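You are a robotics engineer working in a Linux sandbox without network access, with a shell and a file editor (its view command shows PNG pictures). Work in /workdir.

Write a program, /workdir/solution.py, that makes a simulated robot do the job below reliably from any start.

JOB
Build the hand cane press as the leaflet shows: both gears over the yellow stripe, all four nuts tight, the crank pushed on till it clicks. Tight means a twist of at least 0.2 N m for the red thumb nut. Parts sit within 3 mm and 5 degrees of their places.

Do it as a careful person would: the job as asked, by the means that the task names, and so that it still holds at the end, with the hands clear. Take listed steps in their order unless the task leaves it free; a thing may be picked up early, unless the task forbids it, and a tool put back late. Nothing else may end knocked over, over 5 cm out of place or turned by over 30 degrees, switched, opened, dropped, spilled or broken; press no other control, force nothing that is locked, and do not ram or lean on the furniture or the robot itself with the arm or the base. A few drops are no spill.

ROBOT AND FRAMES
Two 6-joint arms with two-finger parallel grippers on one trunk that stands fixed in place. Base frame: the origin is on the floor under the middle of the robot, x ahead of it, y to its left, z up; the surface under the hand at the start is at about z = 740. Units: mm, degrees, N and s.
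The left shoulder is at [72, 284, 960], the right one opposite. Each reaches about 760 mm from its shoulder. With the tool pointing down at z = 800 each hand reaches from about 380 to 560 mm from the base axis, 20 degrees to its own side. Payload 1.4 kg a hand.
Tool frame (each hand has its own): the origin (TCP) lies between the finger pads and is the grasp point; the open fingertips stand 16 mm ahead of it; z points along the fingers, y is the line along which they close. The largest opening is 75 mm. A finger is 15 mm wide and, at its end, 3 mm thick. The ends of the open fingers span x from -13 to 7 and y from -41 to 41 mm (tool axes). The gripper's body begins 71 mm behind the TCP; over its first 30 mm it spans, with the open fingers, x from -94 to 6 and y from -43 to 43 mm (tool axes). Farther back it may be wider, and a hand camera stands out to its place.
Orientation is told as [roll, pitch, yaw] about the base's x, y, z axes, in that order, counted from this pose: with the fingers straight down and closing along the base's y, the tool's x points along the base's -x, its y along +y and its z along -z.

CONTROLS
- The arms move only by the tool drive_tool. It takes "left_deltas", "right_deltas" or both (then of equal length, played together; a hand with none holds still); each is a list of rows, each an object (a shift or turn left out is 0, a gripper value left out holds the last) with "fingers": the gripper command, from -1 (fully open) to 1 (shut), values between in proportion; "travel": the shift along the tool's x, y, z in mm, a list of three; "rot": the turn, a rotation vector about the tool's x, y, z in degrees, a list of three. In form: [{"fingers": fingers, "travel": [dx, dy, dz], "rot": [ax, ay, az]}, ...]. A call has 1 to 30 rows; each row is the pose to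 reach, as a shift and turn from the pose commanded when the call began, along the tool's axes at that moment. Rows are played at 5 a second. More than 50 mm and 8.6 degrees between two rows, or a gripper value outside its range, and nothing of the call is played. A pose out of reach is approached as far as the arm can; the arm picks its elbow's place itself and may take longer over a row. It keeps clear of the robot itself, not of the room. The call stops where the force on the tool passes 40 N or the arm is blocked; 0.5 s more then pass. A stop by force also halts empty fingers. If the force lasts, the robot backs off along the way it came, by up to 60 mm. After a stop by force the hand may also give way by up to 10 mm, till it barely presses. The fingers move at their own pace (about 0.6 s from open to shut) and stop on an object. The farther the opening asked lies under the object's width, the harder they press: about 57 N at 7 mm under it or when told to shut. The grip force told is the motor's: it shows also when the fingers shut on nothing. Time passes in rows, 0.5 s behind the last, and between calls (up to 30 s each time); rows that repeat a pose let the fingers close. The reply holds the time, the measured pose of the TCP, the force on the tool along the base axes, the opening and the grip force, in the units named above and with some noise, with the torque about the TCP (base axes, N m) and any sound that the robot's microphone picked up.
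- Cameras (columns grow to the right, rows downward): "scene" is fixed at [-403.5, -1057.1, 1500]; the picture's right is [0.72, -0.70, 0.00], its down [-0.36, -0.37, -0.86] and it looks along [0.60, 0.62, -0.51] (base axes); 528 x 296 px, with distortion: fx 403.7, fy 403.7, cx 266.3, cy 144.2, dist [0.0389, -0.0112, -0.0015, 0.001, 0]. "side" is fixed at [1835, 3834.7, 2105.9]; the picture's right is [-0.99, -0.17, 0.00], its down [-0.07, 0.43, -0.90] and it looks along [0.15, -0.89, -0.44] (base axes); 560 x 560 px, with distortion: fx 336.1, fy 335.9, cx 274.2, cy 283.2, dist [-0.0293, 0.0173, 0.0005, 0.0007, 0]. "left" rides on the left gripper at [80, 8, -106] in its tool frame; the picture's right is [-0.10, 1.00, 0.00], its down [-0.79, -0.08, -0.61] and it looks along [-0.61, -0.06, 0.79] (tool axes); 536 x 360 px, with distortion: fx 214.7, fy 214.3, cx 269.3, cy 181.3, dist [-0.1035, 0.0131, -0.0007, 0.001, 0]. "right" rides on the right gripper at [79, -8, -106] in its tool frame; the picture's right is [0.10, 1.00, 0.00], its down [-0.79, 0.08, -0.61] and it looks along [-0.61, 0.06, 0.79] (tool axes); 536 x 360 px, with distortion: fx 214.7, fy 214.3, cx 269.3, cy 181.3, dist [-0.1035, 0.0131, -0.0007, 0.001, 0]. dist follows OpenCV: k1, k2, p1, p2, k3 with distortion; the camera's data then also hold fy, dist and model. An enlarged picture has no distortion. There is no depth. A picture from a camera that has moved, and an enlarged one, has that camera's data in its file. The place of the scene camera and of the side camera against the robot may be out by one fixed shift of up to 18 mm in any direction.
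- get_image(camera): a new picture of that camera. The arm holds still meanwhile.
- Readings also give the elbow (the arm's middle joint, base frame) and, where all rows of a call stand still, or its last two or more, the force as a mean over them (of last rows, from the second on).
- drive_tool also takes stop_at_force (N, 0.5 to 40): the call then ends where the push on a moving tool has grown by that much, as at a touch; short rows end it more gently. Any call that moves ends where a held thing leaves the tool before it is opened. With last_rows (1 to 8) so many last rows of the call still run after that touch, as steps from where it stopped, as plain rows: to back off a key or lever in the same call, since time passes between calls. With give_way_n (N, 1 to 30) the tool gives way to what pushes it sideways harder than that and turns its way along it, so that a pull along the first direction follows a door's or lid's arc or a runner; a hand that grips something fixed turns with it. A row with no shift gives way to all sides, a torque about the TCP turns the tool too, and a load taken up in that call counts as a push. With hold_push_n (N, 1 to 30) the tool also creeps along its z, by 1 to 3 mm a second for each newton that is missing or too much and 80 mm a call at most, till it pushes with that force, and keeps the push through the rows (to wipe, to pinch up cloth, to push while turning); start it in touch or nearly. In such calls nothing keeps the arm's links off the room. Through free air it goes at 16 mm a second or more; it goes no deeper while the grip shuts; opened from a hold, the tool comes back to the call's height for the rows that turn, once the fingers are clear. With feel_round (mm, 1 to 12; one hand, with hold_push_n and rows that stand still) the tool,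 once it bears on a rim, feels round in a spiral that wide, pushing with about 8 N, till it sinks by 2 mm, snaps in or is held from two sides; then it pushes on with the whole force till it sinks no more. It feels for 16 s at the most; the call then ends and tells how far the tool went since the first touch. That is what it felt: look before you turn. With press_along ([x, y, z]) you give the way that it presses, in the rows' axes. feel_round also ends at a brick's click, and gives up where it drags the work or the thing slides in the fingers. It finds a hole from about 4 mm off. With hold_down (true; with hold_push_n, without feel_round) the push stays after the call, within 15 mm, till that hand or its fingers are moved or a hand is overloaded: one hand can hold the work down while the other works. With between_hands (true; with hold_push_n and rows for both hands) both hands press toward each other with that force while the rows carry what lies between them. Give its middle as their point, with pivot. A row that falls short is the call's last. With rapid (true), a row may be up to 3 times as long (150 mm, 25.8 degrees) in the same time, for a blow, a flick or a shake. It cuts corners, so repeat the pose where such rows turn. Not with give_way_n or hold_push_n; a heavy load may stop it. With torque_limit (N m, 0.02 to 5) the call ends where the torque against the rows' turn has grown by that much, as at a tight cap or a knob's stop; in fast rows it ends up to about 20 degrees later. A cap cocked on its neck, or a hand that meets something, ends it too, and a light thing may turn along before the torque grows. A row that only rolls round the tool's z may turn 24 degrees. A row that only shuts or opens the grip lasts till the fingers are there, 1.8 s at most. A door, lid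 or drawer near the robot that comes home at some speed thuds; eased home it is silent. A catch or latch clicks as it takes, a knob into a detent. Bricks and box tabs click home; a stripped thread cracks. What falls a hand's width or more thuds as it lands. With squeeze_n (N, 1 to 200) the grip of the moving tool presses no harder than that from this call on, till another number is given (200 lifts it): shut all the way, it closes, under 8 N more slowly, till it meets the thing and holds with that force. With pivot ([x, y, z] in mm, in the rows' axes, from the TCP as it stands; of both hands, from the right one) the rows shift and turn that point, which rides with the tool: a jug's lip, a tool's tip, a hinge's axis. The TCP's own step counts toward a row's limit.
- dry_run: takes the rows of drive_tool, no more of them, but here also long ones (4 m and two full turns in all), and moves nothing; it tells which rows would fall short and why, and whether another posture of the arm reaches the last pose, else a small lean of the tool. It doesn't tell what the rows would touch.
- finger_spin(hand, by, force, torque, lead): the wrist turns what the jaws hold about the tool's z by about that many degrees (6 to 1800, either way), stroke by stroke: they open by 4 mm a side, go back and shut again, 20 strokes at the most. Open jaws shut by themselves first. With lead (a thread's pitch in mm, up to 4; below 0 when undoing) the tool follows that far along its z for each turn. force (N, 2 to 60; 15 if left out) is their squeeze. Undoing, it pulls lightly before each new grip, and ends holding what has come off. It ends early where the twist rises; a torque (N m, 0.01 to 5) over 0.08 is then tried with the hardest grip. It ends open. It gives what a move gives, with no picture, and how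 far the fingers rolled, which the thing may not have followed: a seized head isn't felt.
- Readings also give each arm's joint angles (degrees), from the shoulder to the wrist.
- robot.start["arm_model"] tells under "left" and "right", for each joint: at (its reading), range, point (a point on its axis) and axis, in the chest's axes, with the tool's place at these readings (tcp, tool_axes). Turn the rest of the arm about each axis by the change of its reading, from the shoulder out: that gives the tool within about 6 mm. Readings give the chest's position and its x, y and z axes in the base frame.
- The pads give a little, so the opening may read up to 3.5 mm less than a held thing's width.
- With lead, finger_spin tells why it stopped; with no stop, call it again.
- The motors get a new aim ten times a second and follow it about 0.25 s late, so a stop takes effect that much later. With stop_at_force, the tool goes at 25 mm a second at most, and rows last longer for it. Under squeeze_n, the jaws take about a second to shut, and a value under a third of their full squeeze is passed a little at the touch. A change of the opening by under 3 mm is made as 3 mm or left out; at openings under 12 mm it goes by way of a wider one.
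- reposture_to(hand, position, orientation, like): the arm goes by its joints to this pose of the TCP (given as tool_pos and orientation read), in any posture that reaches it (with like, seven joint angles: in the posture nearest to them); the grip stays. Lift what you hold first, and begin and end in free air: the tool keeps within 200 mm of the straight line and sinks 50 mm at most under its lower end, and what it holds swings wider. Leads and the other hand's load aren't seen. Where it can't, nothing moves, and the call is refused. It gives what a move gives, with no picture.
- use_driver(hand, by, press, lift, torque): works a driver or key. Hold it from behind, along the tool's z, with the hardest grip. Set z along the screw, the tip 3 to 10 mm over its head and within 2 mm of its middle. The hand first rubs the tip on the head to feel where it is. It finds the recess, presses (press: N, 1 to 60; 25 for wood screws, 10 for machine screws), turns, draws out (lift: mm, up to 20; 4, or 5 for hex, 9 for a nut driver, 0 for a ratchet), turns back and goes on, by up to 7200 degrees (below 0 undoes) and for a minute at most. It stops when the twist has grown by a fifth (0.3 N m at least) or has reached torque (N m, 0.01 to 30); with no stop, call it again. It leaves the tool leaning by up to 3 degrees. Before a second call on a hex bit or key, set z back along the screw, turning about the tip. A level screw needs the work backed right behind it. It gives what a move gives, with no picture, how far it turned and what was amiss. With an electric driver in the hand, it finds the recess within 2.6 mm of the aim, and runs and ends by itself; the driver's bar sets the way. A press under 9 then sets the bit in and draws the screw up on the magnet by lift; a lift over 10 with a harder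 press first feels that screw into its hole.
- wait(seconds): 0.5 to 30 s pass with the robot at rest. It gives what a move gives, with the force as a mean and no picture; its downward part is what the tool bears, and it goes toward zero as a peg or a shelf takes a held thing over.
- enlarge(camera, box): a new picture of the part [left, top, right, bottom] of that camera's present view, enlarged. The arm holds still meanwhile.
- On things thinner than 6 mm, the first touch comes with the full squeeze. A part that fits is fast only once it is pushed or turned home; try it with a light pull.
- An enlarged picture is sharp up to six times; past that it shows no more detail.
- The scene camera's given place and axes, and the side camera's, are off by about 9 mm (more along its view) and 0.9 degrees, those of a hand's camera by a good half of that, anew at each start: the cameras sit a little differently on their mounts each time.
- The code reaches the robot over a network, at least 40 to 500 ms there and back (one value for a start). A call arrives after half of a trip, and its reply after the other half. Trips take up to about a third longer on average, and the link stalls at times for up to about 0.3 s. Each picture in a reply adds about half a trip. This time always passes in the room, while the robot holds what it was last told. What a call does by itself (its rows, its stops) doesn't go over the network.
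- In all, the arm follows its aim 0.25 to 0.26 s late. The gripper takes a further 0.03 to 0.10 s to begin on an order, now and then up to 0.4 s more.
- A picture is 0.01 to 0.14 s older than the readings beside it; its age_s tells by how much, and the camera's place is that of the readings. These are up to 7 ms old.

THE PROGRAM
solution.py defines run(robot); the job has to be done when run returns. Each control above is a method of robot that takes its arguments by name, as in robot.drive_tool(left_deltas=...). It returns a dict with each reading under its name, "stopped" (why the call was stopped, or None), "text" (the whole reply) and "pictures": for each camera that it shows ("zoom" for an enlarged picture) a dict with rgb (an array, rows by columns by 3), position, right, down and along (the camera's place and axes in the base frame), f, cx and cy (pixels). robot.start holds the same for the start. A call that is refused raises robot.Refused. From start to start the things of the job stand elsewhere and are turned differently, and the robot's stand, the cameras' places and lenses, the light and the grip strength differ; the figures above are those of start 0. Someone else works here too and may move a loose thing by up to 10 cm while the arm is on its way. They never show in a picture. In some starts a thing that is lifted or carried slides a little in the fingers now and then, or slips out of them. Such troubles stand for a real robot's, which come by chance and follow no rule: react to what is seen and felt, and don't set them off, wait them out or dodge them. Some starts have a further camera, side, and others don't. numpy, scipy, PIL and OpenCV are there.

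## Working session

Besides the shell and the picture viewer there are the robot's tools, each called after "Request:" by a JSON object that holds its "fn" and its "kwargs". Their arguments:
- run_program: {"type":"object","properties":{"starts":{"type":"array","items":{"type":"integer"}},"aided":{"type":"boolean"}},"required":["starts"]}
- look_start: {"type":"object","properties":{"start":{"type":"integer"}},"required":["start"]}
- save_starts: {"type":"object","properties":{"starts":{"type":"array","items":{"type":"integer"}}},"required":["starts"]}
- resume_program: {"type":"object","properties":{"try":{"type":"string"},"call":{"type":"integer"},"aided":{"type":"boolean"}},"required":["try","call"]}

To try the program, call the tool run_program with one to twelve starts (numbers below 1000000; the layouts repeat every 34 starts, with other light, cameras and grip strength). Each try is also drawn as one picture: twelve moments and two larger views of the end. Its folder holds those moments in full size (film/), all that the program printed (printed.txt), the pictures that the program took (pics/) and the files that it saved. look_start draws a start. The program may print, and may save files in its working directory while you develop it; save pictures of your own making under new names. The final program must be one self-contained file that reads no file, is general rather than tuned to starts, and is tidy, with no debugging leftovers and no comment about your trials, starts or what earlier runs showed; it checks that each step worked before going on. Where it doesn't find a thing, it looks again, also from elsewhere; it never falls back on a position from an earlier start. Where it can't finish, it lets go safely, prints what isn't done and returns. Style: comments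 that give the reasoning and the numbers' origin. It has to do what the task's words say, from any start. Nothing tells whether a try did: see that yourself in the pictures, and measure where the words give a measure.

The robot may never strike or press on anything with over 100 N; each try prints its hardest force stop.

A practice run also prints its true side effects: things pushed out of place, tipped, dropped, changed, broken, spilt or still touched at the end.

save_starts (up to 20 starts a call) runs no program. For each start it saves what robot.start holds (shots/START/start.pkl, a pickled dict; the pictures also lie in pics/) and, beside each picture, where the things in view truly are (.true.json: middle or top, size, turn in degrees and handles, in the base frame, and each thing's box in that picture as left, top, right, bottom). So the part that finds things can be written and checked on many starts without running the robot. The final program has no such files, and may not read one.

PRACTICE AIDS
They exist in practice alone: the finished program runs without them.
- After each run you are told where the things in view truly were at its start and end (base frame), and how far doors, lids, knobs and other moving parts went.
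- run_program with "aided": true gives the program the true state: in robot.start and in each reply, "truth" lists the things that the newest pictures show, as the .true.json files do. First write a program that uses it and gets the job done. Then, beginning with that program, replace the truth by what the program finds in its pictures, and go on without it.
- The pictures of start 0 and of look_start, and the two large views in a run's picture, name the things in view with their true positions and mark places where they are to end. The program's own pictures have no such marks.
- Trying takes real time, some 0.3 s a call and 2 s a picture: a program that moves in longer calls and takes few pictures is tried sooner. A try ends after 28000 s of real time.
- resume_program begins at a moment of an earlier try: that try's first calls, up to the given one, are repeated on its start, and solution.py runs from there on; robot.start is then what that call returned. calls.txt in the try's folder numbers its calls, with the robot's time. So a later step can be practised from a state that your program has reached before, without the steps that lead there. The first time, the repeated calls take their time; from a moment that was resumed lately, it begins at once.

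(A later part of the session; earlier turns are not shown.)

Request:
{"fn": "run_program", "kwargs": {"starts": [102,105,136,51,90,83,170,173,191,197], "aided": true}}

```text
start 102: the program ran to its end; ended at 1703 s after 986 calls; force stops 0; side effects: none; picture: runs/046_start102/film.png
truly, at the start (base frame, mm): short-shafted roller middle [718.0, -128.0, 780.0], turned -168.0 degrees; hand press frame middle [532.0, -334.0, 831.0], turned -135.0 degrees; long-shafted roller middle [786.0, -189.0, 780.0], turned -170.0 degrees; juice pan middle [683.0, -36.0, 761.0], turned -124.0 degrees; pulp strainer middle [608.0, -147.0, 758.0], turned -124.0 degrees; feed plate middle [647.0, 59.0, 760.0], turned 49.0 degrees; brass bearing block middle [319.0, -374.0, 762.0], turned 40.0 degrees; white spacer block middle [383.0, -400.0, 775.0], turned 70.0 degrees; black top block middle [293.0, -307.0, 761.0], turned 178.0 degrees; clamp bridge middle [448.0, -491.0, 755.0], turned -135.0 degrees; brass bearing block middle [225.0, -596.0, 757.0], turned -109.0 degrees; white spacer block middle [337.0, -485.0, 775.0], turned -135.0 degrees; black top block middle [231.0, -379.0, 761.0], turned -135.0 degrees; clamp bridge middle [395.0, -544.0, 755.0], turned -135.0 degrees; red thumb nut middle [369.0, -333.0, 752.0], turned 134.0 degrees; red thumb nut middle [209.0, -433.0, 756.0], turned -171.0 degrees
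truly, at the end (base frame, mm): short-shafted roller middle [444.0, -243.0, 812.0], turned 133.0 degrees; hand press frame middle [437.0, -250.0, 831.0], turned -137.0 degrees; long-shafted roller middle [435.0, -252.0, 866.0], turned 132.0 degrees; juice pan middle [436.0, -250.0, 768.0], turned -138.0 degrees; pulp strainer middle [436.0, -249.0, 769.0], turned -138.0 degrees; feed plate middle [646.0, 59.0, 760.0], turned 49.0 degrees; brass bearing block middle [390.0, -293.0, 799.0], turned 42.0 degrees; black top block middle [390.0, -293.0, 880.0], turned 42.0 degrees; clamp bridge middle [389.0, -293.0, 901.0], turned -138.0 degrees; white spacer block middle [390.0, -293.0, 840.0], turned -137.0 degrees; red thumb nut middle [464.0, -184.0, 916.0], turned -17.0 degrees; red thumb nut middle [209.0, -433.0, 756.0], turned -171.0 degrees; red thumb nut middle [370.0, -271.0, 916.0], turned -64.0 degrees; press crank middle [316.0, -520.0, 760.0], turned 150.0 degrees; bearing board middle [312.0, -474.0, 744.0], turned -135.0 degrees; blue napkin middle [370.0, -763.0, 758.0], its own corners [[403.0, -796.0, 741.0], [348.0, -850.0, 763.0], [366.0, -672.0, 741.0], [451.0, -713.0, 741.0]], 19% lying open
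          ~~~~~~~~~^^^^^^^^^^^^^^^^^^
  File "<string>", line 114, in arch_
  File "solution.py", line 1746, in arch
    return hand.play(best[1][1:-1] + [q + DEADBAND * np.sign(q - best[1][-2])], opening)
           ~~~~~~~~~^^^^^^^^^^^^^^^^^^^^^^^^^^^^^^^^^^^^^^^^^^^^^^^^^^^^^^^^^^^^^^^^^^^^
  File "<string>", line 174, in play_
  File "solution.py", line 820, in play
    self.take(self.robot.drive_tool(**{self.name + '_deltas': rows}, **options), command)
              ~~~~~~~~~~~~~~~~~~~~~^^^^^^^^^^^^^^^^^^^^^^^^^^^^^^^^^^^^^^^^^^^^
  File "<string>", line 18, in g
KeyboardInterrupt: time

start 105: the program ran to its end; ended at 1701 s after 1008 calls; force stops 0; side effects: cp nut0 is still touched; picture: runs/046_start105/film.png
truly, at the start (base frame, mm): short-shafted roller middle [599.0, 407.0, 780.0], turned -124.0 degrees; hand press frame middle [598.0, 139.0, 831.0], turned -89.0 degrees; long-shafted roller middle [690.0, 413.0, 780.0], turned -127.0 degrees; juice pan middle [508.0, 445.0, 761.0], turned -78.0 degrees; pulp strainer middle [536.0, 314.0, 758.0], turned -78.0 degrees; feed plate middle [398.0, 396.0, 757.0], turned -71.0 degrees; brass bearing block middle [475.0, -5.0, 762.0], turned -157.0 degrees; white spacer block middle [663.0, -237.0, 775.0], turned -83.0 degrees; black top block middle [426.0, -45.0, 761.0], turned 167.0 degrees; clamp bridge middle [664.0, -30.0, 755.0], turned -90.0 degrees; brass bearing block middle [528.0, -122.0, 762.0], turned -144.0 degrees; white spacer block middle [518.0, -177.0, 775.0], turned 87.0 degrees; black top block middle [439.0, -199.0, 761.0], turned 84.0 degrees; clamp bridge middle [632.0, -116.0, 755.0], turned 103.0 degrees; red thumb nut middle [524.0, -19.0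, 756.0], turned 58.0 degrees; red thumb nut middle [465.0, -248.0, 752.0], turned 2.0 degrees
truly, at the end (base frame, mm): short-shafted roller middle [436.0, 149.0, 812.0], turned -175.0 degrees; hand press frame middle [437.0, 140.0, 831.0], turned -85.0 degrees; long-shafted roller middle [437.0, 135.0, 866.0], turned -175.0 degrees; juice pan middle [437.0, 141.0, 768.0], turned -85.0 degrees; pulp strainer middle [436.0, 142.0, 769.0], turned -85.0 degrees; feed plate middle [397.0, 398.0, 757.0], turned -71.0 degrees; brass bearing block middle [431.0, 204.0, 799.0], turned -85.0 degrees; white spacer block middle [431.0, 204.0, 840.0], turned 95.0 degrees; black top block middle [442.0, 76.0, 880.0], turned 95.0 degrees; clamp bridge middle [431.0, 205.0, 901.0], turned 95.0 degrees; brass bearing block middle [442.0, 76.0, 799.0], turned -86.0 degrees; white spacer block middle [442.0, 76.0, 840.0], turned 95.0 degrees; black top block middle [431.0, 204.0, 880.0], turned 95.0 degrees; clamp bridge middle [443.0, 77.0, 901.0], turned 95.0 degrees; red thumb nut middle [523.0, -19.0, 812.0], turned 58.0 degrees; red thumb nut middle [412.0, 74.0, 916.0], turned 58.0 degrees
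 far that it stops
           ~~~~~~~~~~^^^^^^^^^^^
  File "<string>", line 101, in g
  File "solution.py", line 841, in glide
    return self.play(self.led(self.straight(self.tool, T, mm)), opening, **options)
           ~~~~~~~~~^^^^^^^^^^^^^^^^^^^^^^^^^^^^^^^^^^^^^^^^^^^^^^^^^^^^^^^^^^^^^^^
  File "<string>", line 174, in play_
  File "solution.py", line 820, in play
    self.take(self.robot.drive_tool(**{self.name + '_deltas': rows}, **options), command)
              ~~~~~~~~~~~~~~~~~~~~~^^^^^^^^^^^^^^^^^^^^^^^^^^^^^^^^^^^^^^^^^^^^
  File "<string>", line 18, in g
KeyboardInterrupt: time

start 136: the program ran to its end; ended at 1703 s after 907 calls; force stops 0; side effects: none; picture: runs/046_start136/film.png
truly, at the start (base frame, mm): short-shafted roller middle [718.0, -128.0, 780.0], turned -168.0 degrees; hand press frame middle [532.0, -334.0, 831.0], turned -135.0 degrees; long-shafted roller middle [786.0, -189.0, 780.0], turned -170.0 degrees; juice pan middle [683.0, -36.0, 761.0], turned -124.0 degrees; pulp strainer middle [608.0, -147.0, 758.0], turned -124.0 degrees; feed plate middle [647.0, 59.0, 760.0], turned 49.0 degrees; brass bearing block middle [319.0, -374.0, 762.0], turned 40.0 degrees; white spacer block middle [383.0, -400.0, 775.0], turned 70.0 degrees; black top block middle [293.0, -307.0, 761.0], turned 178.0 degrees; clamp bridge middle [448.0, -491.0, 755.0], turned -135.0 degrees; brass bearing block middle [225.0, -596.0, 757.0], turned -109.0 degrees; white spacer block middle [337.0, -485.0, 775.0], turned -135.0 degrees; black top block middle [231.0, -379.0, 761.0], turned -135.0 degrees; clamp bridge middle [395.0, -544.0, 755.0], turned -135.0 degrees; red thumb nut middle [369.0, -333.0, 752.0],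 turned 134.0 degrees; red thumb nut middle [209.0, -433.0, 756.0], turned -171.0 degrees
truly, at the end (base frame, mm): short-shafted roller middle [437.0, -234.0, 812.0], turned 134.0 degrees; hand press frame middle [431.0, -240.0, 831.0], turned -136.0 degrees; long-shafted roller middle [428.0, -242.0, 866.0], turned 134.0 degrees; juice pan middle [431.0, -240.0, 768.0], turned -136.0 degrees; pulp strainer middle [432.0, -240.0, 769.0], turned -137.0 degrees; feed plate middle [650.0, 62.0, 760.0], turned 48.0 degrees; brass bearing block middle [384.0, -284.0, 799.0], turned 44.0 degrees; white spacer block middle [477.0, -195.0, 840.0], turned 44.0 degrees; black top block middle [384.0, -284.0, 880.0], turned 44.0 degrees; clamp bridge middle [476.0, -196.0, 901.0], turned -136.0 degrees; white spacer block middle [384.0, -284.0, 840.0], turned -136.0 degrees; black top block middle [477.0, -195.0, 880.0], turned 44.0 degrees; clamp bridge middle [385.0, -284.0, 901.0], turned -136.0 degrees; red thumb nut middle [364.0, -263.0, 916.0], turned 133.0 degrees; red thumb nut middle [209.0, -433.0, 756.0], turned -171.0 degrees; red thumb nut middle [406.0, -306.0, 916.0], turned 41.0 degrees
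on.py", line 2594, in fit_one
    self.screw_down(place)
    ~~~~~~~~~~~~~~~^^^^^^^
  File "<string>", line 94, in g
  File "solution.py", line 2584, in screw_down
    hand.relax()
    ~~~~~~~~~~^^
  File "solution.py", line 868, in relax
    self.play([self.q] * 2)
    ~~~~~~~~~^^^^^^^^^^^^^^
  File "<string>", line 174, in play_
  File "solution.py", line 820, in play
    self.take(self.robot.drive_tool(**{self.name + '_deltas': rows}, **options), command)
              ~~~~~~~~~~~~~~~~~~~~~^^^^^^^^^^^^^^^^^^^^^^^^^^^^^^^^^^^^^^^^^^^^
  File "<string>", line 18, in g
KeyboardInterrupt: time

start 51: the program ran to its end; ended at 1703 s after 1078 calls; force stops 0; side effects: cp nut2 is still touched; picture: runs/046_start51/film.png
truly, at the start (base frame, mm): short-shafted roller middle [599.0, 257.0, 780.0], turned -124.0 degrees; hand press frame middle [613.0, -13.0, 831.0], turned -89.0 degrees; long-shafted roller middle [690.0, 263.0, 780.0], turned -126.0 degrees; juice pan middle [454.0, 378.0, 758.0], turned 70.0 degrees; pulp strainer middle [536.0, 164.0, 758.0], turned -78.0 degrees; feed plate middle [400.0, 222.0, 757.0], turned -69.0 degrees; brass bearing block middle [478.0, -133.0, 760.0], turned -174.0 degrees; white spacer block middle [581.0, -180.0, 775.0], turned -90.0 degrees; black top block middle [431.0, -180.0, 761.0], turned -90.0 degrees; clamp bridge middle [664.0, -180.0, 755.0], turned -90.0 degrees; brass bearing block middle [517.0, -311.0, 762.0], turned -153.0 degrees; white spacer block middle [494.0, -206.0, 775.0], turned -60.0 degrees; black top block middle [410.0, -277.0, 761.0], turned -2.0 degrees; clamp bridge middle [664.0, -255.0, 755.0], turned -90.0 degrees; red thumb nut middle [407.0, -340.0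, 756.0], turned -82.0 degrees; red thumb nut middle [489.0, -317.0, 756.0], turned -90.0 degrees
truly, at the end (base frame, mm): short-shafted roller middle [434.0, -9.0, 812.0], turned 0.0 degrees; hand press frame middle [433.0, -15.0, 831.0], turned -89.0 degrees; long-shafted roller middle [434.0, -21.0, 866.0], turned -179.0 degrees; juice pan middle [433.0, -16.0, 768.0], turned -89.0 degrees; pulp strainer middle [432.0, -16.0, 769.0], turned -90.0 degrees; feed plate middle [400.0, 223.0, 757.0], turned -69.0 degrees; brass bearing block middle [433.0, 49.0, 799.0], turned -89.0 degrees; white spacer block middle [433.0, 49.0, 840.0], turned -90.0 degrees; black top block middle [432.0, 49.0, 880.0], turned -89.0 degrees; clamp bridge middle [433.0, 49.0, 901.0], turned -90.0 degrees; brass bearing block middle [435.0, -79.0, 799.0], turned -89.0 degrees; white spacer block middle [435.0, -80.0, 840.0], turned -90.0 degrees; black top block middle [434.0, -79.0, 880.0], turned -89.0 degrees; clamp bridge middle [433.0, -80.0, 901.0], turned -90.0 degrees; red thumb nut middle [404.0, -79.0, 916.0], turned -74.0 degrees; red thumb nut middle [403.0, 49.0, 916.0], turned 170.0 degrees
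          ~~~~~~~~~^^^^^^^^^^^^^^^^^^
  File "<string>", line 114, in arch_
  File "solution.py", line 1746, in arch
    return hand.play(best[1][1:-1] + [q + DEADBAND * np.sign(q - best[1][-2])], opening)
           ~~~~~~~~~^^^^^^^^^^^^^^^^^^^^^^^^^^^^^^^^^^^^^^^^^^^^^^^^^^^^^^^^^^^^^^^^^^^^
  File "<string>", line 174, in play_
  File "solution.py", line 820, in play
    self.take(self.robot.drive_tool(**{self.name + '_deltas': rows}, **options), command)
              ~~~~~~~~~~~~~~~~~~~~~^^^^^^^^^^^^^^^^^^^^^^^^^^^^^^^^^^^^^^^^^^^^
  File "<string>", line 18, in g
KeyboardInterrupt: time

start 90: the program ran to its end; ended at 1703 s after 985 calls; force stops 0; side effects: none; picture: runs/046_start90/film.png
truly, at the start (base frame, mm): short-shafted roller middle [549.0, 357.0, 780.0], turned -110.0 degrees; hand press frame middle [584.0, 77.0, 831.0], turned -89.0 degrees; long-shafted roller middle [640.0, 363.0, 780.0], turned -113.0 degrees; juice pan middle [363.0, 417.0, 761.0], turned -158.0 degrees; pulp strainer middle [486.0, 264.0, 758.0], turned -78.0 degrees; feed plate middle [397.0, 317.0, 760.0], turned -78.0 degrees; brass bearing block middle [456.0, -80.0, 762.0], turned -90.0 degrees; white spacer block middle [500.0, -78.0, 775.0], turned 19.0 degrees; black top block middle [355.0, -91.0, 761.0], turned 136.0 degrees; clamp bridge middle [614.0, -80.0, 755.0], turned -90.0 degrees; brass bearing block middle [456.0, -155.0, 762.0], turned -90.0 degrees; white spacer block middle [487.0, -295.0, 771.0], turned -178.0 degrees; black top block middle [381.0, -155.0, 761.0], turned -90.0 degrees; clamp bridge middle [614.0, -155.0, 755.0], turned -90.0 degrees; red thumb nut middle [448.0, -30.0, 751.0], turned 139.0 degrees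; red thumb nut middle [329.0, -264.0, 752.0], turned -179.0 degrees
truly, at the end (base frame, mm): short-shafted roller middle [436.0, 83.0, 812.0], turned -177.0 degrees; hand press frame middle [437.0, 75.0, 831.0], turned -87.0 degrees; long-shafted roller middle [437.0, 71.0, 866.0], turned -177.0 degrees; juice pan middle [438.0, 75.0, 768.0], turned 93.0 degrees; pulp strainer middle [439.0, 76.0, 769.0], turned -87.0 degrees; feed plate middle [398.0, 317.0, 760.0], turned -78.0 degrees; brass bearing block middle [441.0, 11.0, 799.0], turned -87.0 degrees; white spacer block middle [433.0, 139.0, 840.0], turned -87.0 degrees; black top block middle [434.0, 139.0, 880.0], turned 95.0 degrees; clamp bridge middle [434.0, 139.0, 901.0], turned -87.0 degrees; brass bearing block middle [433.0, 140.0, 799.0], turned -87.0 degrees; white spacer block middle [440.0, 11.0, 840.0], turned -87.0 degrees; black top block middle [440.0, 11.0, 880.0], turned -87.0 degrees; clamp bridge middle [441.0, 12.0, 901.0], turned -86.0 degrees; red thumb nut middle [403.0, 138.0, 916.0], turned -143.0 degrees; red thumb nut middle [329.0, -264.0, 752.0], turned -179.0 degrees
on.py", line 2594, in fit_one
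    self.screw_down(place)
    ~~~~~~~~~~~~~~~^^^^^^^
  File "<string>", line 94, in g
  File "solution.py", line 2584, in screw_down
    hand.relax()
    ~~~~~~~~~~^^
  File "solution.py", line 868, in relax
    self.play([self.q] * 2)
    ~~~~~~~~~^^^^^^^^^^^^^^
  File "<string>", line 174, in play_
  File "solution.py", line 820, in play
    self.take(self.robot.drive_tool(**{self.name + '_deltas': rows}, **options), command)
              ~~~~~~~~~~~~~~~~~~~~~^^^^^^^^^^^^^^^^^^^^^^^^^^^^^^^^^^^^^^^^^^^^
  File "<string>", line 18, in g
KeyboardInterrupt: time

start 83: the program ran to its end; ended at 1702 s after 1090 calls; force stops 0; side effects: cp nut2 is still touched; picture: runs/046_start83/film.png
truly, at the start (base frame, mm): short-shafted roller middle [648.0, 279.0, 780.0], turned -127.0 degrees; hand press frame middle [663.0, -10.0, 831.0], turned -90.0 degrees; long-shafted roller middle [739.0, 277.0, 780.0], turned -129.0 degrees; juice pan middle [551.0, 321.0, 761.0], turned 95.0 degrees; pulp strainer middle [577.0, 192.0, 758.0], turned -83.0 degrees; feed plate middle [455.0, 278.0, 759.0], turned 61.0 degrees; brass bearing block middle [521.0, -198.0, 762.0], turned 128.0 degrees; white spacer block middle [631.0, -180.0, 775.0], turned -90.0 degrees; black top block middle [504.0, -136.0, 758.0], turned -161.0 degrees; clamp bridge middle [714.0, -178.0, 755.0], turned -145.0 degrees; brass bearing block middle [556.0, -255.0, 762.0], turned -90.0 degrees; white spacer block middle [577.0, -300.0, 775.0], turned -104.0 degrees; black top block middle [481.0, -255.0, 761.0], turned -90.0 degrees; clamp bridge middle [714.0, -255.0, 755.0], turned -90.0 degrees; red thumb nut middle [454.0, -305.0, 756.0], turned -179.0 degrees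; red thumb nut middle [539.0, -317.0, 756.0], turned -90.0 degrees
truly, at the end (base frame, mm): short-shafted roller middle [466.0, -3.0, 812.0], turned 179.0 degrees; hand press frame middle [466.0, -11.0, 831.0], turned -91.0 degrees; long-shafted roller middle [465.0, -17.0, 866.0], turned 179.0 degrees; juice pan middle [465.0, -11.0, 768.0], turned 90.0 degrees; pulp strainer middle [464.0, -10.0, 769.0], turned -91.0 degrees; feed plate middle [455.0, 276.0, 759.0], turned 60.0 degrees; brass bearing block middle [466.0, -75.0, 799.0], turned 89.0 degrees; white spacer block middle [466.0, 54.0, 840.0], turned -91.0 degrees; black top block middle [466.0, 54.0, 880.0], turned -91.0 degrees; clamp bridge middle [466.0, -74.0, 901.0], turned -91.0 degrees; brass bearing block middle [467.0, 53.0, 799.0], turned -91.0 degrees; white spacer block middle [464.0, -75.0, 840.0], turned -91.0 degrees; black top block middle [465.0, -75.0, 880.0], turned -91.0 degrees; clamp bridge middle [466.0, 52.0, 901.0], turned -91.0 degrees; red thumb nut middle [435.0, -75.0, 916.0], turned 138.0 degrees; red thumb nut middle [495.0, -75.0, 916.0], turned -65.0 degrees
on.py", line 2594, in fit_one
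    self.screw_down(place)
    ~~~~~~~~~~~~~~~^^^^^^^
  File "<string>", line 94, in g
  File "solution.py", line 2584, in screw_down
    hand.relax()
    ~~~~~~~~~~^^
  File "solution.py", line 868, in relax
    self.play([self.q] * 2)
    ~~~~~~~~~^^^^^^^^^^^^^^
  File "<string>", line 174, in play_
  File "solution.py", line 820, in play
    self.take(self.robot.drive_tool(**{self.name + '_deltas': rows}, **options), command)
              ~~~~~~~~~~~~~~~~~~~~~^^^^^^^^^^^^^^^^^^^^^^^^^^^^^^^^^^^^^^^^^^^^
  File "<string>", line 18, in g
KeyboardInterrupt: time

start 170: the program ran to its end; ended at 733 s after 386 calls; force stops 2, the hardest at 40 N; side effects: none; picture: runs/046_start170/film.png
truly, at the start (base frame, mm): short-shafted roller middle [718.0, -128.0, 780.0], turned -168.0 degrees; hand press frame middle [532.0, -334.0, 831.0], turned -135.0 degrees; long-shafted roller middle [786.0, -189.0, 780.0], turned -170.0 degrees; juice pan middle [683.0, -36.0, 761.0], turned -124.0 degrees; pulp strainer middle [608.0, -147.0, 758.0], turned -124.0 degrees; feed plate middle [647.0, 59.0, 760.0], turned 49.0 degrees; brass bearing block middle [319.0, -374.0, 762.0], turned 40.0 degrees; white spacer block middle [383.0, -400.0, 775.0], turned 70.0 degrees; black top block middle [293.0, -307.0, 761.0], turned 178.0 degrees; clamp bridge middle [448.0, -491.0, 755.0], turned -135.0 degrees; brass bearing block middle [225.0, -596.0, 757.0], turned -109.0 degrees; white spacer block middle [337.0, -485.0, 775.0], turned -135.0 degrees; black top block middle [231.0, -379.0, 761.0], turned -135.0 degrees; clamp bridge middle [395.0, -544.0, 755.0], turned -135.0 degrees; red thumb nut middle [369.0, -333.0, 752.0], turned 134.0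 degrees; red thumb nut middle [209.0, -433.0, 756.0], turned -171.0 degrees
truly, at the end (base frame, mm): short-shafted roller middle [719.0, -126.0, 780.0], turned 106.0 degrees; hand press frame middle [391.0, -205.0, 833.0], turned -102.0 degrees; long-shafted roller middle [786.0, -187.0, 780.0], turned 4.0 degrees; juice pan middle [394.0, -209.0, 770.0], turned -102.0 degrees; pulp strainer middle [392.0, -211.0, 772.0], turned -102.0 degrees; feed plate middle [651.0, 63.0, 760.0], turned 48.0 degrees; brass bearing block middle [316.0, -377.0, 762.0], turned 40.0 degrees; white spacer block middle [380.0, -401.0, 775.0], turned 71.0 degrees; black top block middle [289.0, -311.0, 761.0], turned 178.0 degrees; clamp bridge middle [447.0, -492.0, 755.0], turned -134.0 degrees; brass bearing block middle [225.0, -597.0, 757.0], turned -111.0 degrees; white spacer block middle [335.0, -487.0, 775.0], turned -134.0 degrees; black top block middle [228.0, -383.0, 761.0], turned -134.0 degrees; clamp bridge middle [395.0, -545.0, 755.0], turned -134.0 degrees; red thumb nut middle [491.0, -14.0, 752.0], turned -126.0 degrees; red thumb nut middle [207.0, -437.0, 756.0], turned -170.0 degrees
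4, in g
  File "solution.py", line 2592, in fit_one
    hand, place = begun[0] if begun else self.put_in([place for place in places if not place.part])
                                         ~~~~~~~~~~~^^^^^^^^^^^^^^^^^^^^^^^^^^^^^^^^^^^^^^^^^^^^^^^
  File "<string>", line 94, in g
  File "solution.py", line 2425, in put_in
    hand, place, drop = self.fetch(places)
                        ~~~~~~~~~~^^^^^^^^
  File "<string>", line 94, in g
  File "solution.py", line 2292, in fetch
    raise Unfinished(f'no {kind.name} could be taken up')
<run_path>.Unfinished: no strainer could be taken up

start 173: the program ran to its end; ended at 1702 s after 1047 calls; force stops 0; side effects: none; picture: runs/046_start173/film.png
truly, at the start (base frame, mm): short-shafted roller middle [599.0, 407.0, 780.0], turned -124.0 degrees; hand press frame middle [598.0, 139.0, 831.0], turned -89.0 degrees; long-shafted roller middle [690.0, 413.0, 780.0], turned -127.0 degrees; juice pan middle [508.0, 445.0, 761.0], turned -78.0 degrees; pulp strainer middle [536.0, 314.0, 758.0], turned -78.0 degrees; feed plate middle [398.0, 396.0, 757.0], turned -71.0 degrees; brass bearing block middle [475.0, -5.0, 762.0], turned -157.0 degrees; white spacer block middle [663.0, -237.0, 775.0], turned -83.0 degrees; black top block middle [426.0, -45.0, 761.0], turned 167.0 degrees; brass bearing block middle [528.0, -122.0, 762.0], turned -144.0 degrees; white spacer block middle [518.0, -177.0, 775.0], turned 87.0 degrees; black top block middle [439.0, -199.0, 761.0], turned 84.0 degrees; clamp bridge middle [632.0, -116.0, 755.0], turned 103.0 degrees; red thumb nut middle [524.0, -19.0, 756.0], turned 58.0 degrees; red thumb nut middle [465.0, -248.0, 752.0], turned 2.0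 degrees; red thumb nut middle [410.0, 18.0, 751.0], turned -87.0 degrees
truly, at the end (base frame, mm): short-shafted roller middle [432.0, 145.0, 812.0], turned -176.0 degrees; hand press frame middle [433.0, 138.0, 831.0], turned -86.0 degrees; long-shafted roller middle [433.0, 132.0, 866.0], turned -176.0 degrees; juice pan middle [433.0, 138.0, 768.0], turned 94.0 degrees; pulp strainer middle [433.0, 138.0, 769.0], turned -87.0 degrees; feed plate middle [387.0, 394.0, 752.0], turned -81.0 degrees; brass bearing block middle [429.0, 203.0, 799.0], turned -86.0 degrees; white spacer block middle [428.0, 202.0, 840.0], turned 94.0 degrees; black top block middle [437.0, 74.0, 880.0], turned 94.0 degrees; clamp bridge middle [428.0, 203.0, 901.0], turned -86.0 degrees; brass bearing block middle [437.0, 74.0, 799.0], turned -86.0 degrees; white spacer block middle [437.0, 74.0, 840.0], turned 94.0 degrees; black top block middle [428.0, 203.0, 880.0], turned 94.0 degrees; clamp bridge middle [438.0, 75.0, 901.0], turned 93.0 degrees; red thumb nut middle [459.0, 204.0, 916.0], turned 33.0 degrees; red thumb nut middle [465.0, -248.0, 752.0], turned 1.0 degrees
on.py", line 2594, in fit_one
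    self.screw_down(place)
    ~~~~~~~~~~~~~~~^^^^^^^
  File "<string>", line 94, in g
  File "solution.py", line 2584, in screw_down
    hand.relax()
    ~~~~~~~~~~^^
  File "solution.py", line 868, in relax
    self.play([self.q] * 2)
    ~~~~~~~~~^^^^^^^^^^^^^^
  File "<string>", line 174, in play_
  File "solution.py", line 820, in play
    self.take(self.robot.drive_tool(**{self.name + '_deltas': rows}, **options), command)
              ~~~~~~~~~~~~~~~~~~~~~^^^^^^^^^^^^^^^^^^^^^^^^^^^^^^^^^^^^^^^^^^^^
  File "<string>", line 18, in g
KeyboardInterrupt: time

start 191: the program ran to its end; ended at 1702 s after 1025 calls; force stops 0; side effects: cp nut3 is still touched; picture: runs/046_start191/film.png
truly, at the start (base frame, mm): short-shafted roller middle [480.0, 466.0, 780.0], turned -120.0 degrees; hand press frame middle [513.0, 190.0, 831.0], turned -90.0 degrees; long-shafted roller middle [570.0, 477.0, 780.0], turned -123.0 degrees; juice pan middle [300.0, 431.0, 761.0], turned -63.0 degrees; pulp strainer middle [420.0, 371.0, 758.0], turned -76.0 degrees; feed plate middle [424.0, 591.0, 757.0], turned -177.0 degrees; brass bearing block middle [311.0, -105.0, 762.0], turned -44.0 degrees; white spacer block middle [584.0, -236.0, 753.0], turned 130.0 degrees; black top block middle [331.0, 20.0, 761.0], turned -90.0 degrees; clamp bridge middle [492.0, 25.0, 755.0], turned 64.0 degrees; brass bearing block middle [406.0, -55.0, 762.0], turned -90.0 degrees; white spacer block middle [481.0, -55.0, 775.0], turned -90.0 degrees; black top block middle [325.0, -166.0, 761.0], turned 89.0 degrees; clamp bridge middle [564.0, -55.0, 755.0], turned -90.0 degrees; red thumb nut middle [360.0, 68.0, 751.0], turned 0.0 degrees; red thumb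 nut middle [329.0, -35.0, 756.0], turned 116.0 degrees
truly, at the end (base frame, mm): short-shafted roller middle [445.0, 198.0, 812.0], turned -176.0 degrees; hand press frame middle [446.0, 191.0, 831.0], turned -86.0 degrees; long-shafted roller middle [445.0, 185.0, 866.0], turned -176.0 degrees; juice pan middle [446.0, 190.0, 768.0], turned -86.0 degrees; pulp strainer middle [446.0, 190.0, 769.0], turned -86.0 degrees; feed plate middle [424.0, 591.0, 757.0], turned -177.0 degrees; brass bearing block middle [450.0, 127.0, 799.0], turned 93.0 degrees; white spacer block middle [449.0, 126.0, 840.0], turned 94.0 degrees; black top block middle [449.0, 126.0, 880.0], turned -86.0 degrees; clamp bridge middle [449.0, 127.0, 901.0], turned 93.0 degrees; brass bearing block middle [441.0, 255.0, 799.0], turned -86.0 degrees; white spacer block middle [441.0, 255.0, 840.0], turned -86.0 degrees; black top block middle [441.0, 255.0, 880.0], turned 94.0 degrees; clamp bridge middle [441.0, 254.0, 901.0], turned -86.0 degrees; red thumb nut middle [412.0, 253.0, 916.0], turned 21.0 degrees; red thumb nut middle [420.0, 125.0, 916.0], turned 168.0 degrees
on.py", line 2594, in fit_one
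    self.screw_down(place)
    ~~~~~~~~~~~~~~~^^^^^^^
  File "<string>", line 94, in g
  File "solution.py", line 2584, in screw_down
    hand.relax()
    ~~~~~~~~~~^^
  File "solution.py", line 868, in relax
    self.play([self.q] * 2)
    ~~~~~~~~~^^^^^^^^^^^^^^
  File "<string>", line 174, in play_
  File "solution.py", line 820, in play
    self.take(self.robot.drive_tool(**{self.name + '_deltas': rows}, **options), command)
              ~~~~~~~~~~~~~~~~~~~~~^^^^^^^^^^^^^^^^^^^^^^^^^^^^^^^^^^^^^^^^^^^^
  File "<string>", line 18, in g
KeyboardInterrupt: time

start 197: the program ran to its end; ended at 1703 s after 912 calls; force stops 0; side effects: none; picture: runs/046_start197/film.png
truly, at the start (base frame, mm): short-shafted roller middle [499.0, 407.0, 780.0], turned -129.0 degrees; hand press frame middle [529.0, 132.0, 831.0], turned -94.0 degrees; long-shafted roller middle [590.0, 413.0, 780.0], turned -132.0 degrees; juice pan middle [378.0, 534.0, 753.0], turned 10.0 degrees; pulp strainer middle [436.0, 314.0, 758.0], turned -78.0 degrees; feed plate middle [325.0, 354.0, 760.0], turned 91.0 degrees; brass bearing block middle [373.0, -21.0, 762.0], turned -39.0 degrees; white spacer block middle [481.0, -30.0, 775.0], turned -90.0 degrees; black top block middle [307.0, -46.0, 761.0], turned 21.0 degrees; clamp bridge middle [564.0, -30.0, 755.0], turned -90.0 degrees; brass bearing block middle [406.0, -105.0, 762.0], turned -90.0 degrees; white spacer block middle [481.0, -105.0, 775.0], turned -90.0 degrees; black top block middle [317.0, -159.0, 761.0], turned -63.0 degrees; clamp bridge middle [564.0, -105.0, 755.0], turned -90.0 degrees; red thumb nut middle [353.0, -218.0, 756.0], turned -163.0 degrees; red thumb nut middle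 [389.0, -167.0, 756.0], turned -90.0 degrees
truly, at the end (base frame, mm): short-shafted roller middle [426.0, 149.0, 812.0], turned 0.0 degrees; hand press frame middle [427.0, 140.0, 831.0], turned -90.0 degrees; long-shafted roller middle [426.0, 135.0, 866.0], turned 179.0 degrees; juice pan middle [426.0, 140.0, 768.0], turned -90.0 degrees; pulp strainer middle [426.0, 139.0, 769.0], turned -90.0 degrees; feed plate middle [325.0, 355.0, 760.0], turned 91.0 degrees; brass bearing block middle [426.0, 76.0, 799.0], turned -90.0 degrees; white spacer block middle [427.0, 204.0, 840.0], turned -90.0 degrees; black top block middle [426.0, 76.0, 880.0], turned 89.0 degrees; clamp bridge middle [427.0, 204.0, 901.0], turned -91.0 degrees; brass bearing block middle [427.0, 205.0, 799.0], turned -90.0 degrees; white spacer block middle [426.0, 76.0, 840.0], turned -90.0 degrees; black top block middle [427.0, 204.0, 880.0], turned -92.0 degrees; clamp bridge middle [425.0, 75.0, 901.0], turned -91.0 degrees; red thumb nut middle [456.0, 76.0, 916.0], turned -127.0 degrees; red thumb nut middle [397.0, 205.0, 923.0], turned 127.0 degrees
on.py", line 2594, in fit_one
    self.screw_down(place)
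    ~~~~~~~~~~~~~~~^^^^^^^
  File "<string>", line 94, in g
  File "solution.py", line 2584, in screw_down
    hand.relax()
    ~~~~~~~~~~^^
  File "solution.py", line 868, in relax
    self.play([self.q] * 2)
    ~~~~~~~~~^^^^^^^^^^^^^^
  File "<string>", line 174, in play_
  File "solution.py", line 820, in play
    self.take(self.robot.drive_tool(**{self.name + '_deltas': rows}, **options), command)
              ~~~~~~~~~~~~~~~~~~~~~^^^^^^^^^^^^^^^^^^^^^^^^^^^^^^^^^^^^^^^^^^^^
  File "<string>", line 18, in g
KeyboardInterrupt: time
```

```bash
cd /workdir; cp /tmp/solution_045.py solution.py; python3 -m py_compile solution.py; tail -4 solution.py; grep -n -E "MISHAP|TRUTH|!!|undo|fit_one \(|take |review_frame|drag|pull|put_down [lr]" runs/046_start170/log.txt | cut -c1-210 | head -90; for s in 102 105 136 51 90 83 173 191 197; do echo $s steps $(grep -c "fit_one -> None" runs/046_start$s/log.txt) $(grep -o "MISHAP.*" runs/046_start$s/log.txt | sort | uniq -c | tr -s ' ' | tr '\n' ';') leant $(grep -c leant runs/046_start$s/log.txt) topple $(grep -c "topple -> True" runs/046_start$s/log.txt); done
```

```text
        print(f'Stopped, as {trouble}. Not done: {", ".join(builder.left_to_do())}.')
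    builder.stand_clear()
    if builder.doubts:
        print(f'Put in, but not clearly seen in place: {", ".join(builder.doubts)}.')
123:  52     take nut@[ 361.8 -328.5  754.1] -1 .
139:  61     take -> (36,12)
140:  61     put_down right T[484.  -14.4 753.5]
153:  68   drag T[ 428.2 -233.8  740. ] 12
154:  69     !! drive_tool None left hand out of reach, approached as far as the arm can: row 11 (row 11: the arm would meet the other arm; short by 38.0 mm and 4.0 degrees)
163:  77   drag -> None
164:  77   review_frame
187:  87   review_frame -> None
188:  87   drag T[ 428.2 -233.8  740. ] 18
199:  95     pull (left,right) T[ 428.2 -233.8  740. ]
213: 108     pull -> None
216: 110   drag -> None
217: 110   review_frame
240: 120   review_frame -> None
241: 120   drag T[ 428.2 -233.8  740. ] 15
246: 124     !! drive_tool None right hand out of reach, approached as far as the arm can: row 25 (row 25: the arm would meet the robot's body; short by 4.0 mm and 0.0 degrees)
253: 130     pull (left,right) T[ 428.2 -233.8  740. ]
260: 136     pull -> None
263: 138   drag -> None
264: 138   review_frame
287: 148   review_frame -> None
291: 148 fit_one (pan>[ 0.  0. 28.])
297: 148         take pan@[675.6 -33.  761.5] -1 .
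312: 157         take -> (370,1)
313: 157         put_down right T[ 538.3 -385.4  753.3]
332: 164       take pan@[ 537.7 -384.1  753.4] -1 .
345: 173       take -> (498,0)
430: 211 TRUTH [432.0, -241.0] -136.00 juice[2,1,28]y0t0 white[146,80,35]y26t0 black[146,-49,21]y-46t0
433: 211 fit_one (strainer>[ 0.   1.2 28.4])
436: 211       take strainer@[ 601.8 -146.6  758.7] -1 .
454: 218       take -> (3,1)
567: 278     undo strainer>[ 0.   1.2 28.4] T[ 2.7  0.7 26.9]
568: 278     undo -> strainer@[ 426.4 -241.9  766.9]
569: 278     MISHAP the strainer sits askew
570: 278 TRUTH [432.0, -241.0] -136.00 juice[2,-1,28]y0t0 pulp[4,-1,29]y0t0 white[146,80,35]y26t0 black[146,-49,21]y-46t0
573: 278 fit_one (strainer>[ 0.   1.2 28.4])
576: 278       take strainer@[ 426.4 -241.9  766.9] -1 .
581: 280       take -> None
590: 281           !! drive_tool stopped in row 16 (right hand): the force on the tool passed its limit at 40 N (the readings are from after the stop); the commanded pose is now the measured one stopped in row 
592: 284           !! drive_tool stopped in row 10 (right hand): the force on the tool passed its limit at 40 N (the readings are from after the stop); the commanded pose is now the measured one stopped in row 
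842: 386 TRUTH [391.0, -205.0] -102.00 juice[3,4,30]y0t4 pulp[6,2,32]y0t4 black[125,-78,21]y-80t0
102 steps 15 1 MISHAP the black block sits askew; leant 1 topple 0
105 steps 14 1 MISHAP the white block slipped; leant 5 topple 1
136 steps 13 1 MISHAP the pan slipped; 1 MISHAP the strainer sits askew; leant 6 topple 0
51 steps 15 leant 1 topple 0
90 steps 14 1 MISHAP the white block slipped; leant 0 topple 0
83 steps 14 leant 0 topple 0
173 steps 14 1 MISHAP the pan has slid too far in the fingers; leant 3 topple 0
191 steps 15 leant 0 topple 0
197 steps 14 1 MISHAP the brass block slipped; 1 MISHAP the bridge slipped; leant 0 topple 0
```

Request:
{"fn": "save_starts", "kwargs": {"starts": [0]}}

```text
shots/0: start.pkl, pics/000_scene.true.json, pics/000_right.true.json, pics/000_left.true.json, pics/000_side.true.json
```

```bash
cd /workdir; sed -n 545,600p runs/046_start170/log.txt | cut -c1-200; grep -n -A14 "MISHAP the strainer sits askew" runs/046_start136/log.txt | cut -c1-170; grep -n -B12 "MISHAP the strainer sits askew" runs/046_start136/log.txt | cut -c1-150; sed -n '/def arch/,/def viewpoint/p' src/90_bench.py; sed -n '/def overview/,/^    def [a-z_]*(/p;/def search/,/^$/p' src/90_bench.py
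```

```text
 267   put_in -> (right,strainer>[ 0.   1.2 28.4])
 267   check_place right strainer>[ 0.   1.2 28.4]
 267     sight right T[ 427.8 -239.5  740. ]
 268       fit ['frame'] 0.73 658 [-0.5 -1.8  0.3 -0.3 -0.3 -0.2]
 268     sight -> T[ 427.3 -241.3  740.3]
 269     best strainer 0.84 0.24 [-2.3  0.  -1.   0.2  0.1 -0. ]
 270     right arch [ 13.8  -6.5 103.1  70.8   3.1  13.5] miss [-1.5 -1.1  1.5  0.2 -0.2 -0.1] dq [-0.28, -0.56, 0.15, 0.16, -0.19, -0.11]
 270     sight right T[ 427.8 -239.5  740. ]
 271       fit ['frame'] 0.73 1119 [ 0.1 -1.2  0.6  0.  -0.2 -0.1]
 271     sight -> T[ 427.9 -240.7  740.6]
 272     best strainer 0.84 0.29 [-1.9 -0.7 -2.1  0.6  1.3  0.1]
 273     right arch [ 51.   14.6  95.1  77.3  32.3 103. ] miss [-0.3  1.  -0.5  0.1 -0.1  0. ] dq [0.15, 0.04, 0.05, -0.14, -0.04, 0.15]
 273     sight right T[ 427.8 -239.5  740. ]
 274       fit ['frame'] 0.69 1036 [-3.  -1.5  0.6 -0.3 -0.   0.1]
 274     sight -> T[ 424.9 -241.   740.6]
 275     best strainer 0.86 0.44 [-2.7 -2.4 -0.9  0.8  0.5  0.2]
 276     right arch [ -4.  -12.3 110.8  66.4 -10.  -32.7] miss [ 0.6 -0.   0.7 -0.1 -0.2  0.2] dq [0.05, -0.07, -0.07, -0.07, 0.04, -0.16]
 276     sight right T[ 427.8 -239.5  740. ]
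 277       fit ['frame'] 0.72 1039 [ 0.4 -0.2  1.9  0.2 -0.2 -0.2]
 277     sight -> T[ 428.2 -239.7  741.9]
 278     best strainer 0.45 0.18 [-0.9 -2.1 -1.6 -0.8  0.   0.9]
 278     best strainer 0.75 0.27 [-1.5  0.4 -0.5 -7.6 -2.7 -0.7]
 278     undo strainer>[ 0.   1.2 28.4] T[ 2.7  0.7 26.9]
 278     undo -> strainer@[ 426.4 -241.9  766.9]
 278     MISHAP the strainer sits askew
 278 TRUTH [432.0, -241.0] -136.00 juice[2,-1,28]y0t0 pulp[4,-1,29]y0t0 white[146,80,35]y26t0 black[146,-49,21]y-46t0
 278 empty_hands
 278 empty_hands -> None
 278 fit_one (strainer>[ 0.   1.2 28.4])
 278   put_in (strainer>[ 0.   1.2 28.4])
 278     fetch (strainer>[ 0.   1.2 28.4])
 278       take strainer@[ 426.4 -241.9  766.9] -1 .
 279         right arch [  7.   28.3 100.1  46.2   7.1  52.2] miss [-1.2 -0.  -1.2  0.2  0.2  0.1] dq [-0.09, -0.02, 0.35, -0.22, -0.28, -0.2]
 279         inspect right strainer@[ 426.4 -241.9  766.9]
 280           best strainer 0.81 0.49 [-9.7 -5.6 -2.3 -0.9 -0.6 -0.3]
 280         inspect -> True
 280       take -> None
 280       topple strainer@[ 423.9 -242.   766.7]
 280       topple -> False
 280       move strainer@[ 423.9 -242.   766.7] .
 280       move -> False
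 280       unblock strainer@[ 423.9 -242.   766.7] .
 280       unblock -> False
 280       search [ 423.9 -242.   766.7]
 280         overview right [ 423.9 -242.   766.7] 0 310 170
 281           !! drive_tool stopped in row 16 (right hand): the force on the tool passed its limit at 40 N (the readings are from after the stop); the commanded pose is now the measured one stopped i
 283           right arch [ 9.2  9.1 86.7 73.3 -0.1 -0.8] miss [  20.4   34.4 -157.     1.7   10.7  -27.4] dq [1.28, 18.88, 12.03, -20.62, -0.6, 28.87]
 284           !! drive_tool stopped in row 10 (right hand): the force on the tool passed its limit at 40 N (the readings are from after the stop); the commanded pose is now the measured one stopped i
 286           right arch [ 9.2  9.1 86.7 73.3 -0.1 -0.8] miss [  12.2   39.8 -140.2    3.7   12.9  -20.5] dq [1.57, 17.63, 10.32, -16.58, -3.91, 22.46]
 286         overview -> None
 286         overview right [ 423.9 -242.   766.7] -30 310 170
 287           right arch [12.9 11.1 84.1 75.5  6.  32.4] miss [ 0.1  3.2  0.9  0.1 -0.7 -0.1] dq [0.58, -0.4, 0.27, -0.47, 0.2, 0.62]
 288         overview -> .
 288         note_parts (.)
 288           hints []
 288         note_parts -> ((),())
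575: 274     MISHAP the strainer sits askew
576- 274 TRUTH [431.0, -240.0] -136.00 juice[0,-1,28]y0t0 pulp[-1,-1,29]y-1t0 white[146,82,35]y26t0 black[146,-48,21]y-46t0
577- 274 empty_hands
578- 274 empty_hands -> None
579- 274 fit_one (strainer>[ 0.   1.2 28.4])
580- 274   put_in (strainer>[ 0.   1.2 28.4])
581- 274     fetch (strainer>[ 0.   1.2 28.4])
582- 274       take strainer@[ 428.4 -238.1  767.8] -1 .
583- 275         right arch [ 6.8 29.9 97.6 48.5  5.8 53.3] miss [-1.8 -1.  -1.1  0.2 -0.1 -0.1] dq [-0.21, -0.35, 0.85, -0.58, -0.22, -0.15]
584- 275         inspect right strainer@[ 428.4 -238.1  767.8]
585- 276           best strainer 0.85 0.59 [-7.5 -6.2 -1.2 -1.  -0.7  0.2]
586- 276         inspect -> True
587- 277         right glide [ 426.5 -236.5  841.9] miss [-2.4 -1.  -2.8 -0.2  0.2 -0.4] F [ 7.7 -0.2 -0.7] open 50.00
588- 278         right glide [ 426.2 -236.8  781.9] miss [-2.8 -0.9  0.2 -0.1  0.2  0.1] F [0.5 1.3 2.1] open 50.00
589- 279         right settle [ 426.2 -236.8  781.9] miss [ 0.5  0.3 -0.6  0.   0.1 -0.1] F [0.3 0.5 0.5] open 50.00
563- 269     right arch [ 51.8  17.2  92.7  77.6  32.2 104. ] miss [-1.2  0.2  0.4 -0.1  0.3 -0. ] dq [0.11, 0.16, -0.31, 0.52, -0.17, 0.14]
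564- 269     sight right T[ 426.7 -238.4  740. ]
565- 270       fit ['frame'] 0.69 911 [-3.4 -2.4  0.5 -0.7  0.1  0.1]
566- 270     sight -> T[ 423.3 -240.8  740.5]
567- 271     best strainer 0.86 0.44 [ 0.9  0.2  0.5  3.   3.3 -1. ]
568- 272     right arch [ -8.2 -10.5 109.8  68.5 -13.3 -46.8] miss [-0.2  1.1  0.2  0.1 -0.4  0.2] dq [0.18, -0.44, 0.34, -0.31, -0.11, 0.02]
569- 272     sight right T[ 426.7 -238.4  740. ]
570- 273       fit ['frame'] 0.73 963 [ 0.9  0.1  2.7  0.5 -0.3 -0.2]
571- 273     sight -> T[ 427.6 -238.2  742.7]
572- 274     best strainer 0.84 0.42 [-0.5  3.  -1.1  0.9 -0.  -2.3]
573- 274     undo strainer>[ 0.   1.2 28.4] T[-1.4  1.  27.8]
574- 274     undo -> strainer@[ 428.4 -238.1  767.8]
575: 274     MISHAP the strainer sits askew
    def arch(self, hand, q, opening=None):
        start, world, best = hand.q, self.world, (-np.inf, None)
        level = max(wrist_point(start)[1], wrist_point(q)[1])
        load = None if hand.part is None else apply(hand.held, hand.part.kind.shape.skin[::4])
        for height in [-np.inf, level] + [h for h in (130, 180, 230, 280, 330, 380) if h > level + 20]:
            corners = [start, raised(start, height), raised((start + q) / 2, height), raised(q, height), q]
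            legs = [np.linspace(a, b, int(np.abs(b - a).max() / 2) + 2)[1:] for a, b in zip(corners, corners[1:])
                    if np.abs(b - a).max() > 0.1] or [q[None]]
            path = np.vstack(legs)
            tools = forward(hand.side, path)
            if world.ground is None:      # with the wrist 200 mm above the shoulder, the hand clears the press
                clear, spare = np.full(len(path), np.inf), min(height - 200, 0)
            else:
                # The arm trails its aim and cuts corners, so away from the ends it needs more room.
                way = np.cumsum(norm(np.diff(np.vstack([hand.tool[:3, 3], tools[:, :3, 3]]), axis=0)))
                clear = world.clearance(hand.side, tools, max(hand.opening, opening or 0), world.solids(hand.part), load, 16)
                spare = (clear - np.minimum(0.25 * np.minimum(way, way[-1] - way) - 3, 22)).min()
            if spare > best[0] + 1:
                # Close to anything it goes by short rows, some 70 mm a second, so that a touch is a light one.
                rows = np.convolve(clear < 14, np.ones(3))[1:-1] > 0
                rows[np.cumsum([len(leg) for leg in legs]) - 1] = True
                best = (spare, [start, *path[rows]])
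            if spare >= 0:
                break
        hand.bias *= 0.5      # it holds for one posture only
        return hand.play(best[1][1:-1] + [q + DEADBAND * np.sign(q - best[1][-2])], opening)

    def viewpoint(self, hand, point, distance, heading, dip, roll=0, off=16):
    def overview(self, hand, point, turned=0, distance=310, margin=160):
        """A picture of the table round a point, or None if the hand can't get a view of it."""
        toward = point - shoulder(hand.side)
        q = self.viewpoint(hand, point, distance, np.degrees(np.arctan2(toward[1], toward[0])) + turned, 65, 0, 14)
        return hand.look(point, margin) if q is not None and self.travel(hand, q, WIDEST) else None

    def balance(self, hand, picture):
    def search(self, point, distance=310, margin=170):
        """Looks for missing parts round a point, first with the hand that is nearer."""
        side = 1 if point[1] > 0 else -1
        for hand, turned in ((self.hands[side], 0), (self.hands[side], 30 * side), (self.hands[-side], 0)):
            picture = self.overview(hand, point, turned, distance, margin)
            if picture is not None and self.note_parts([picture])[0]:
                return True
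        return False
```

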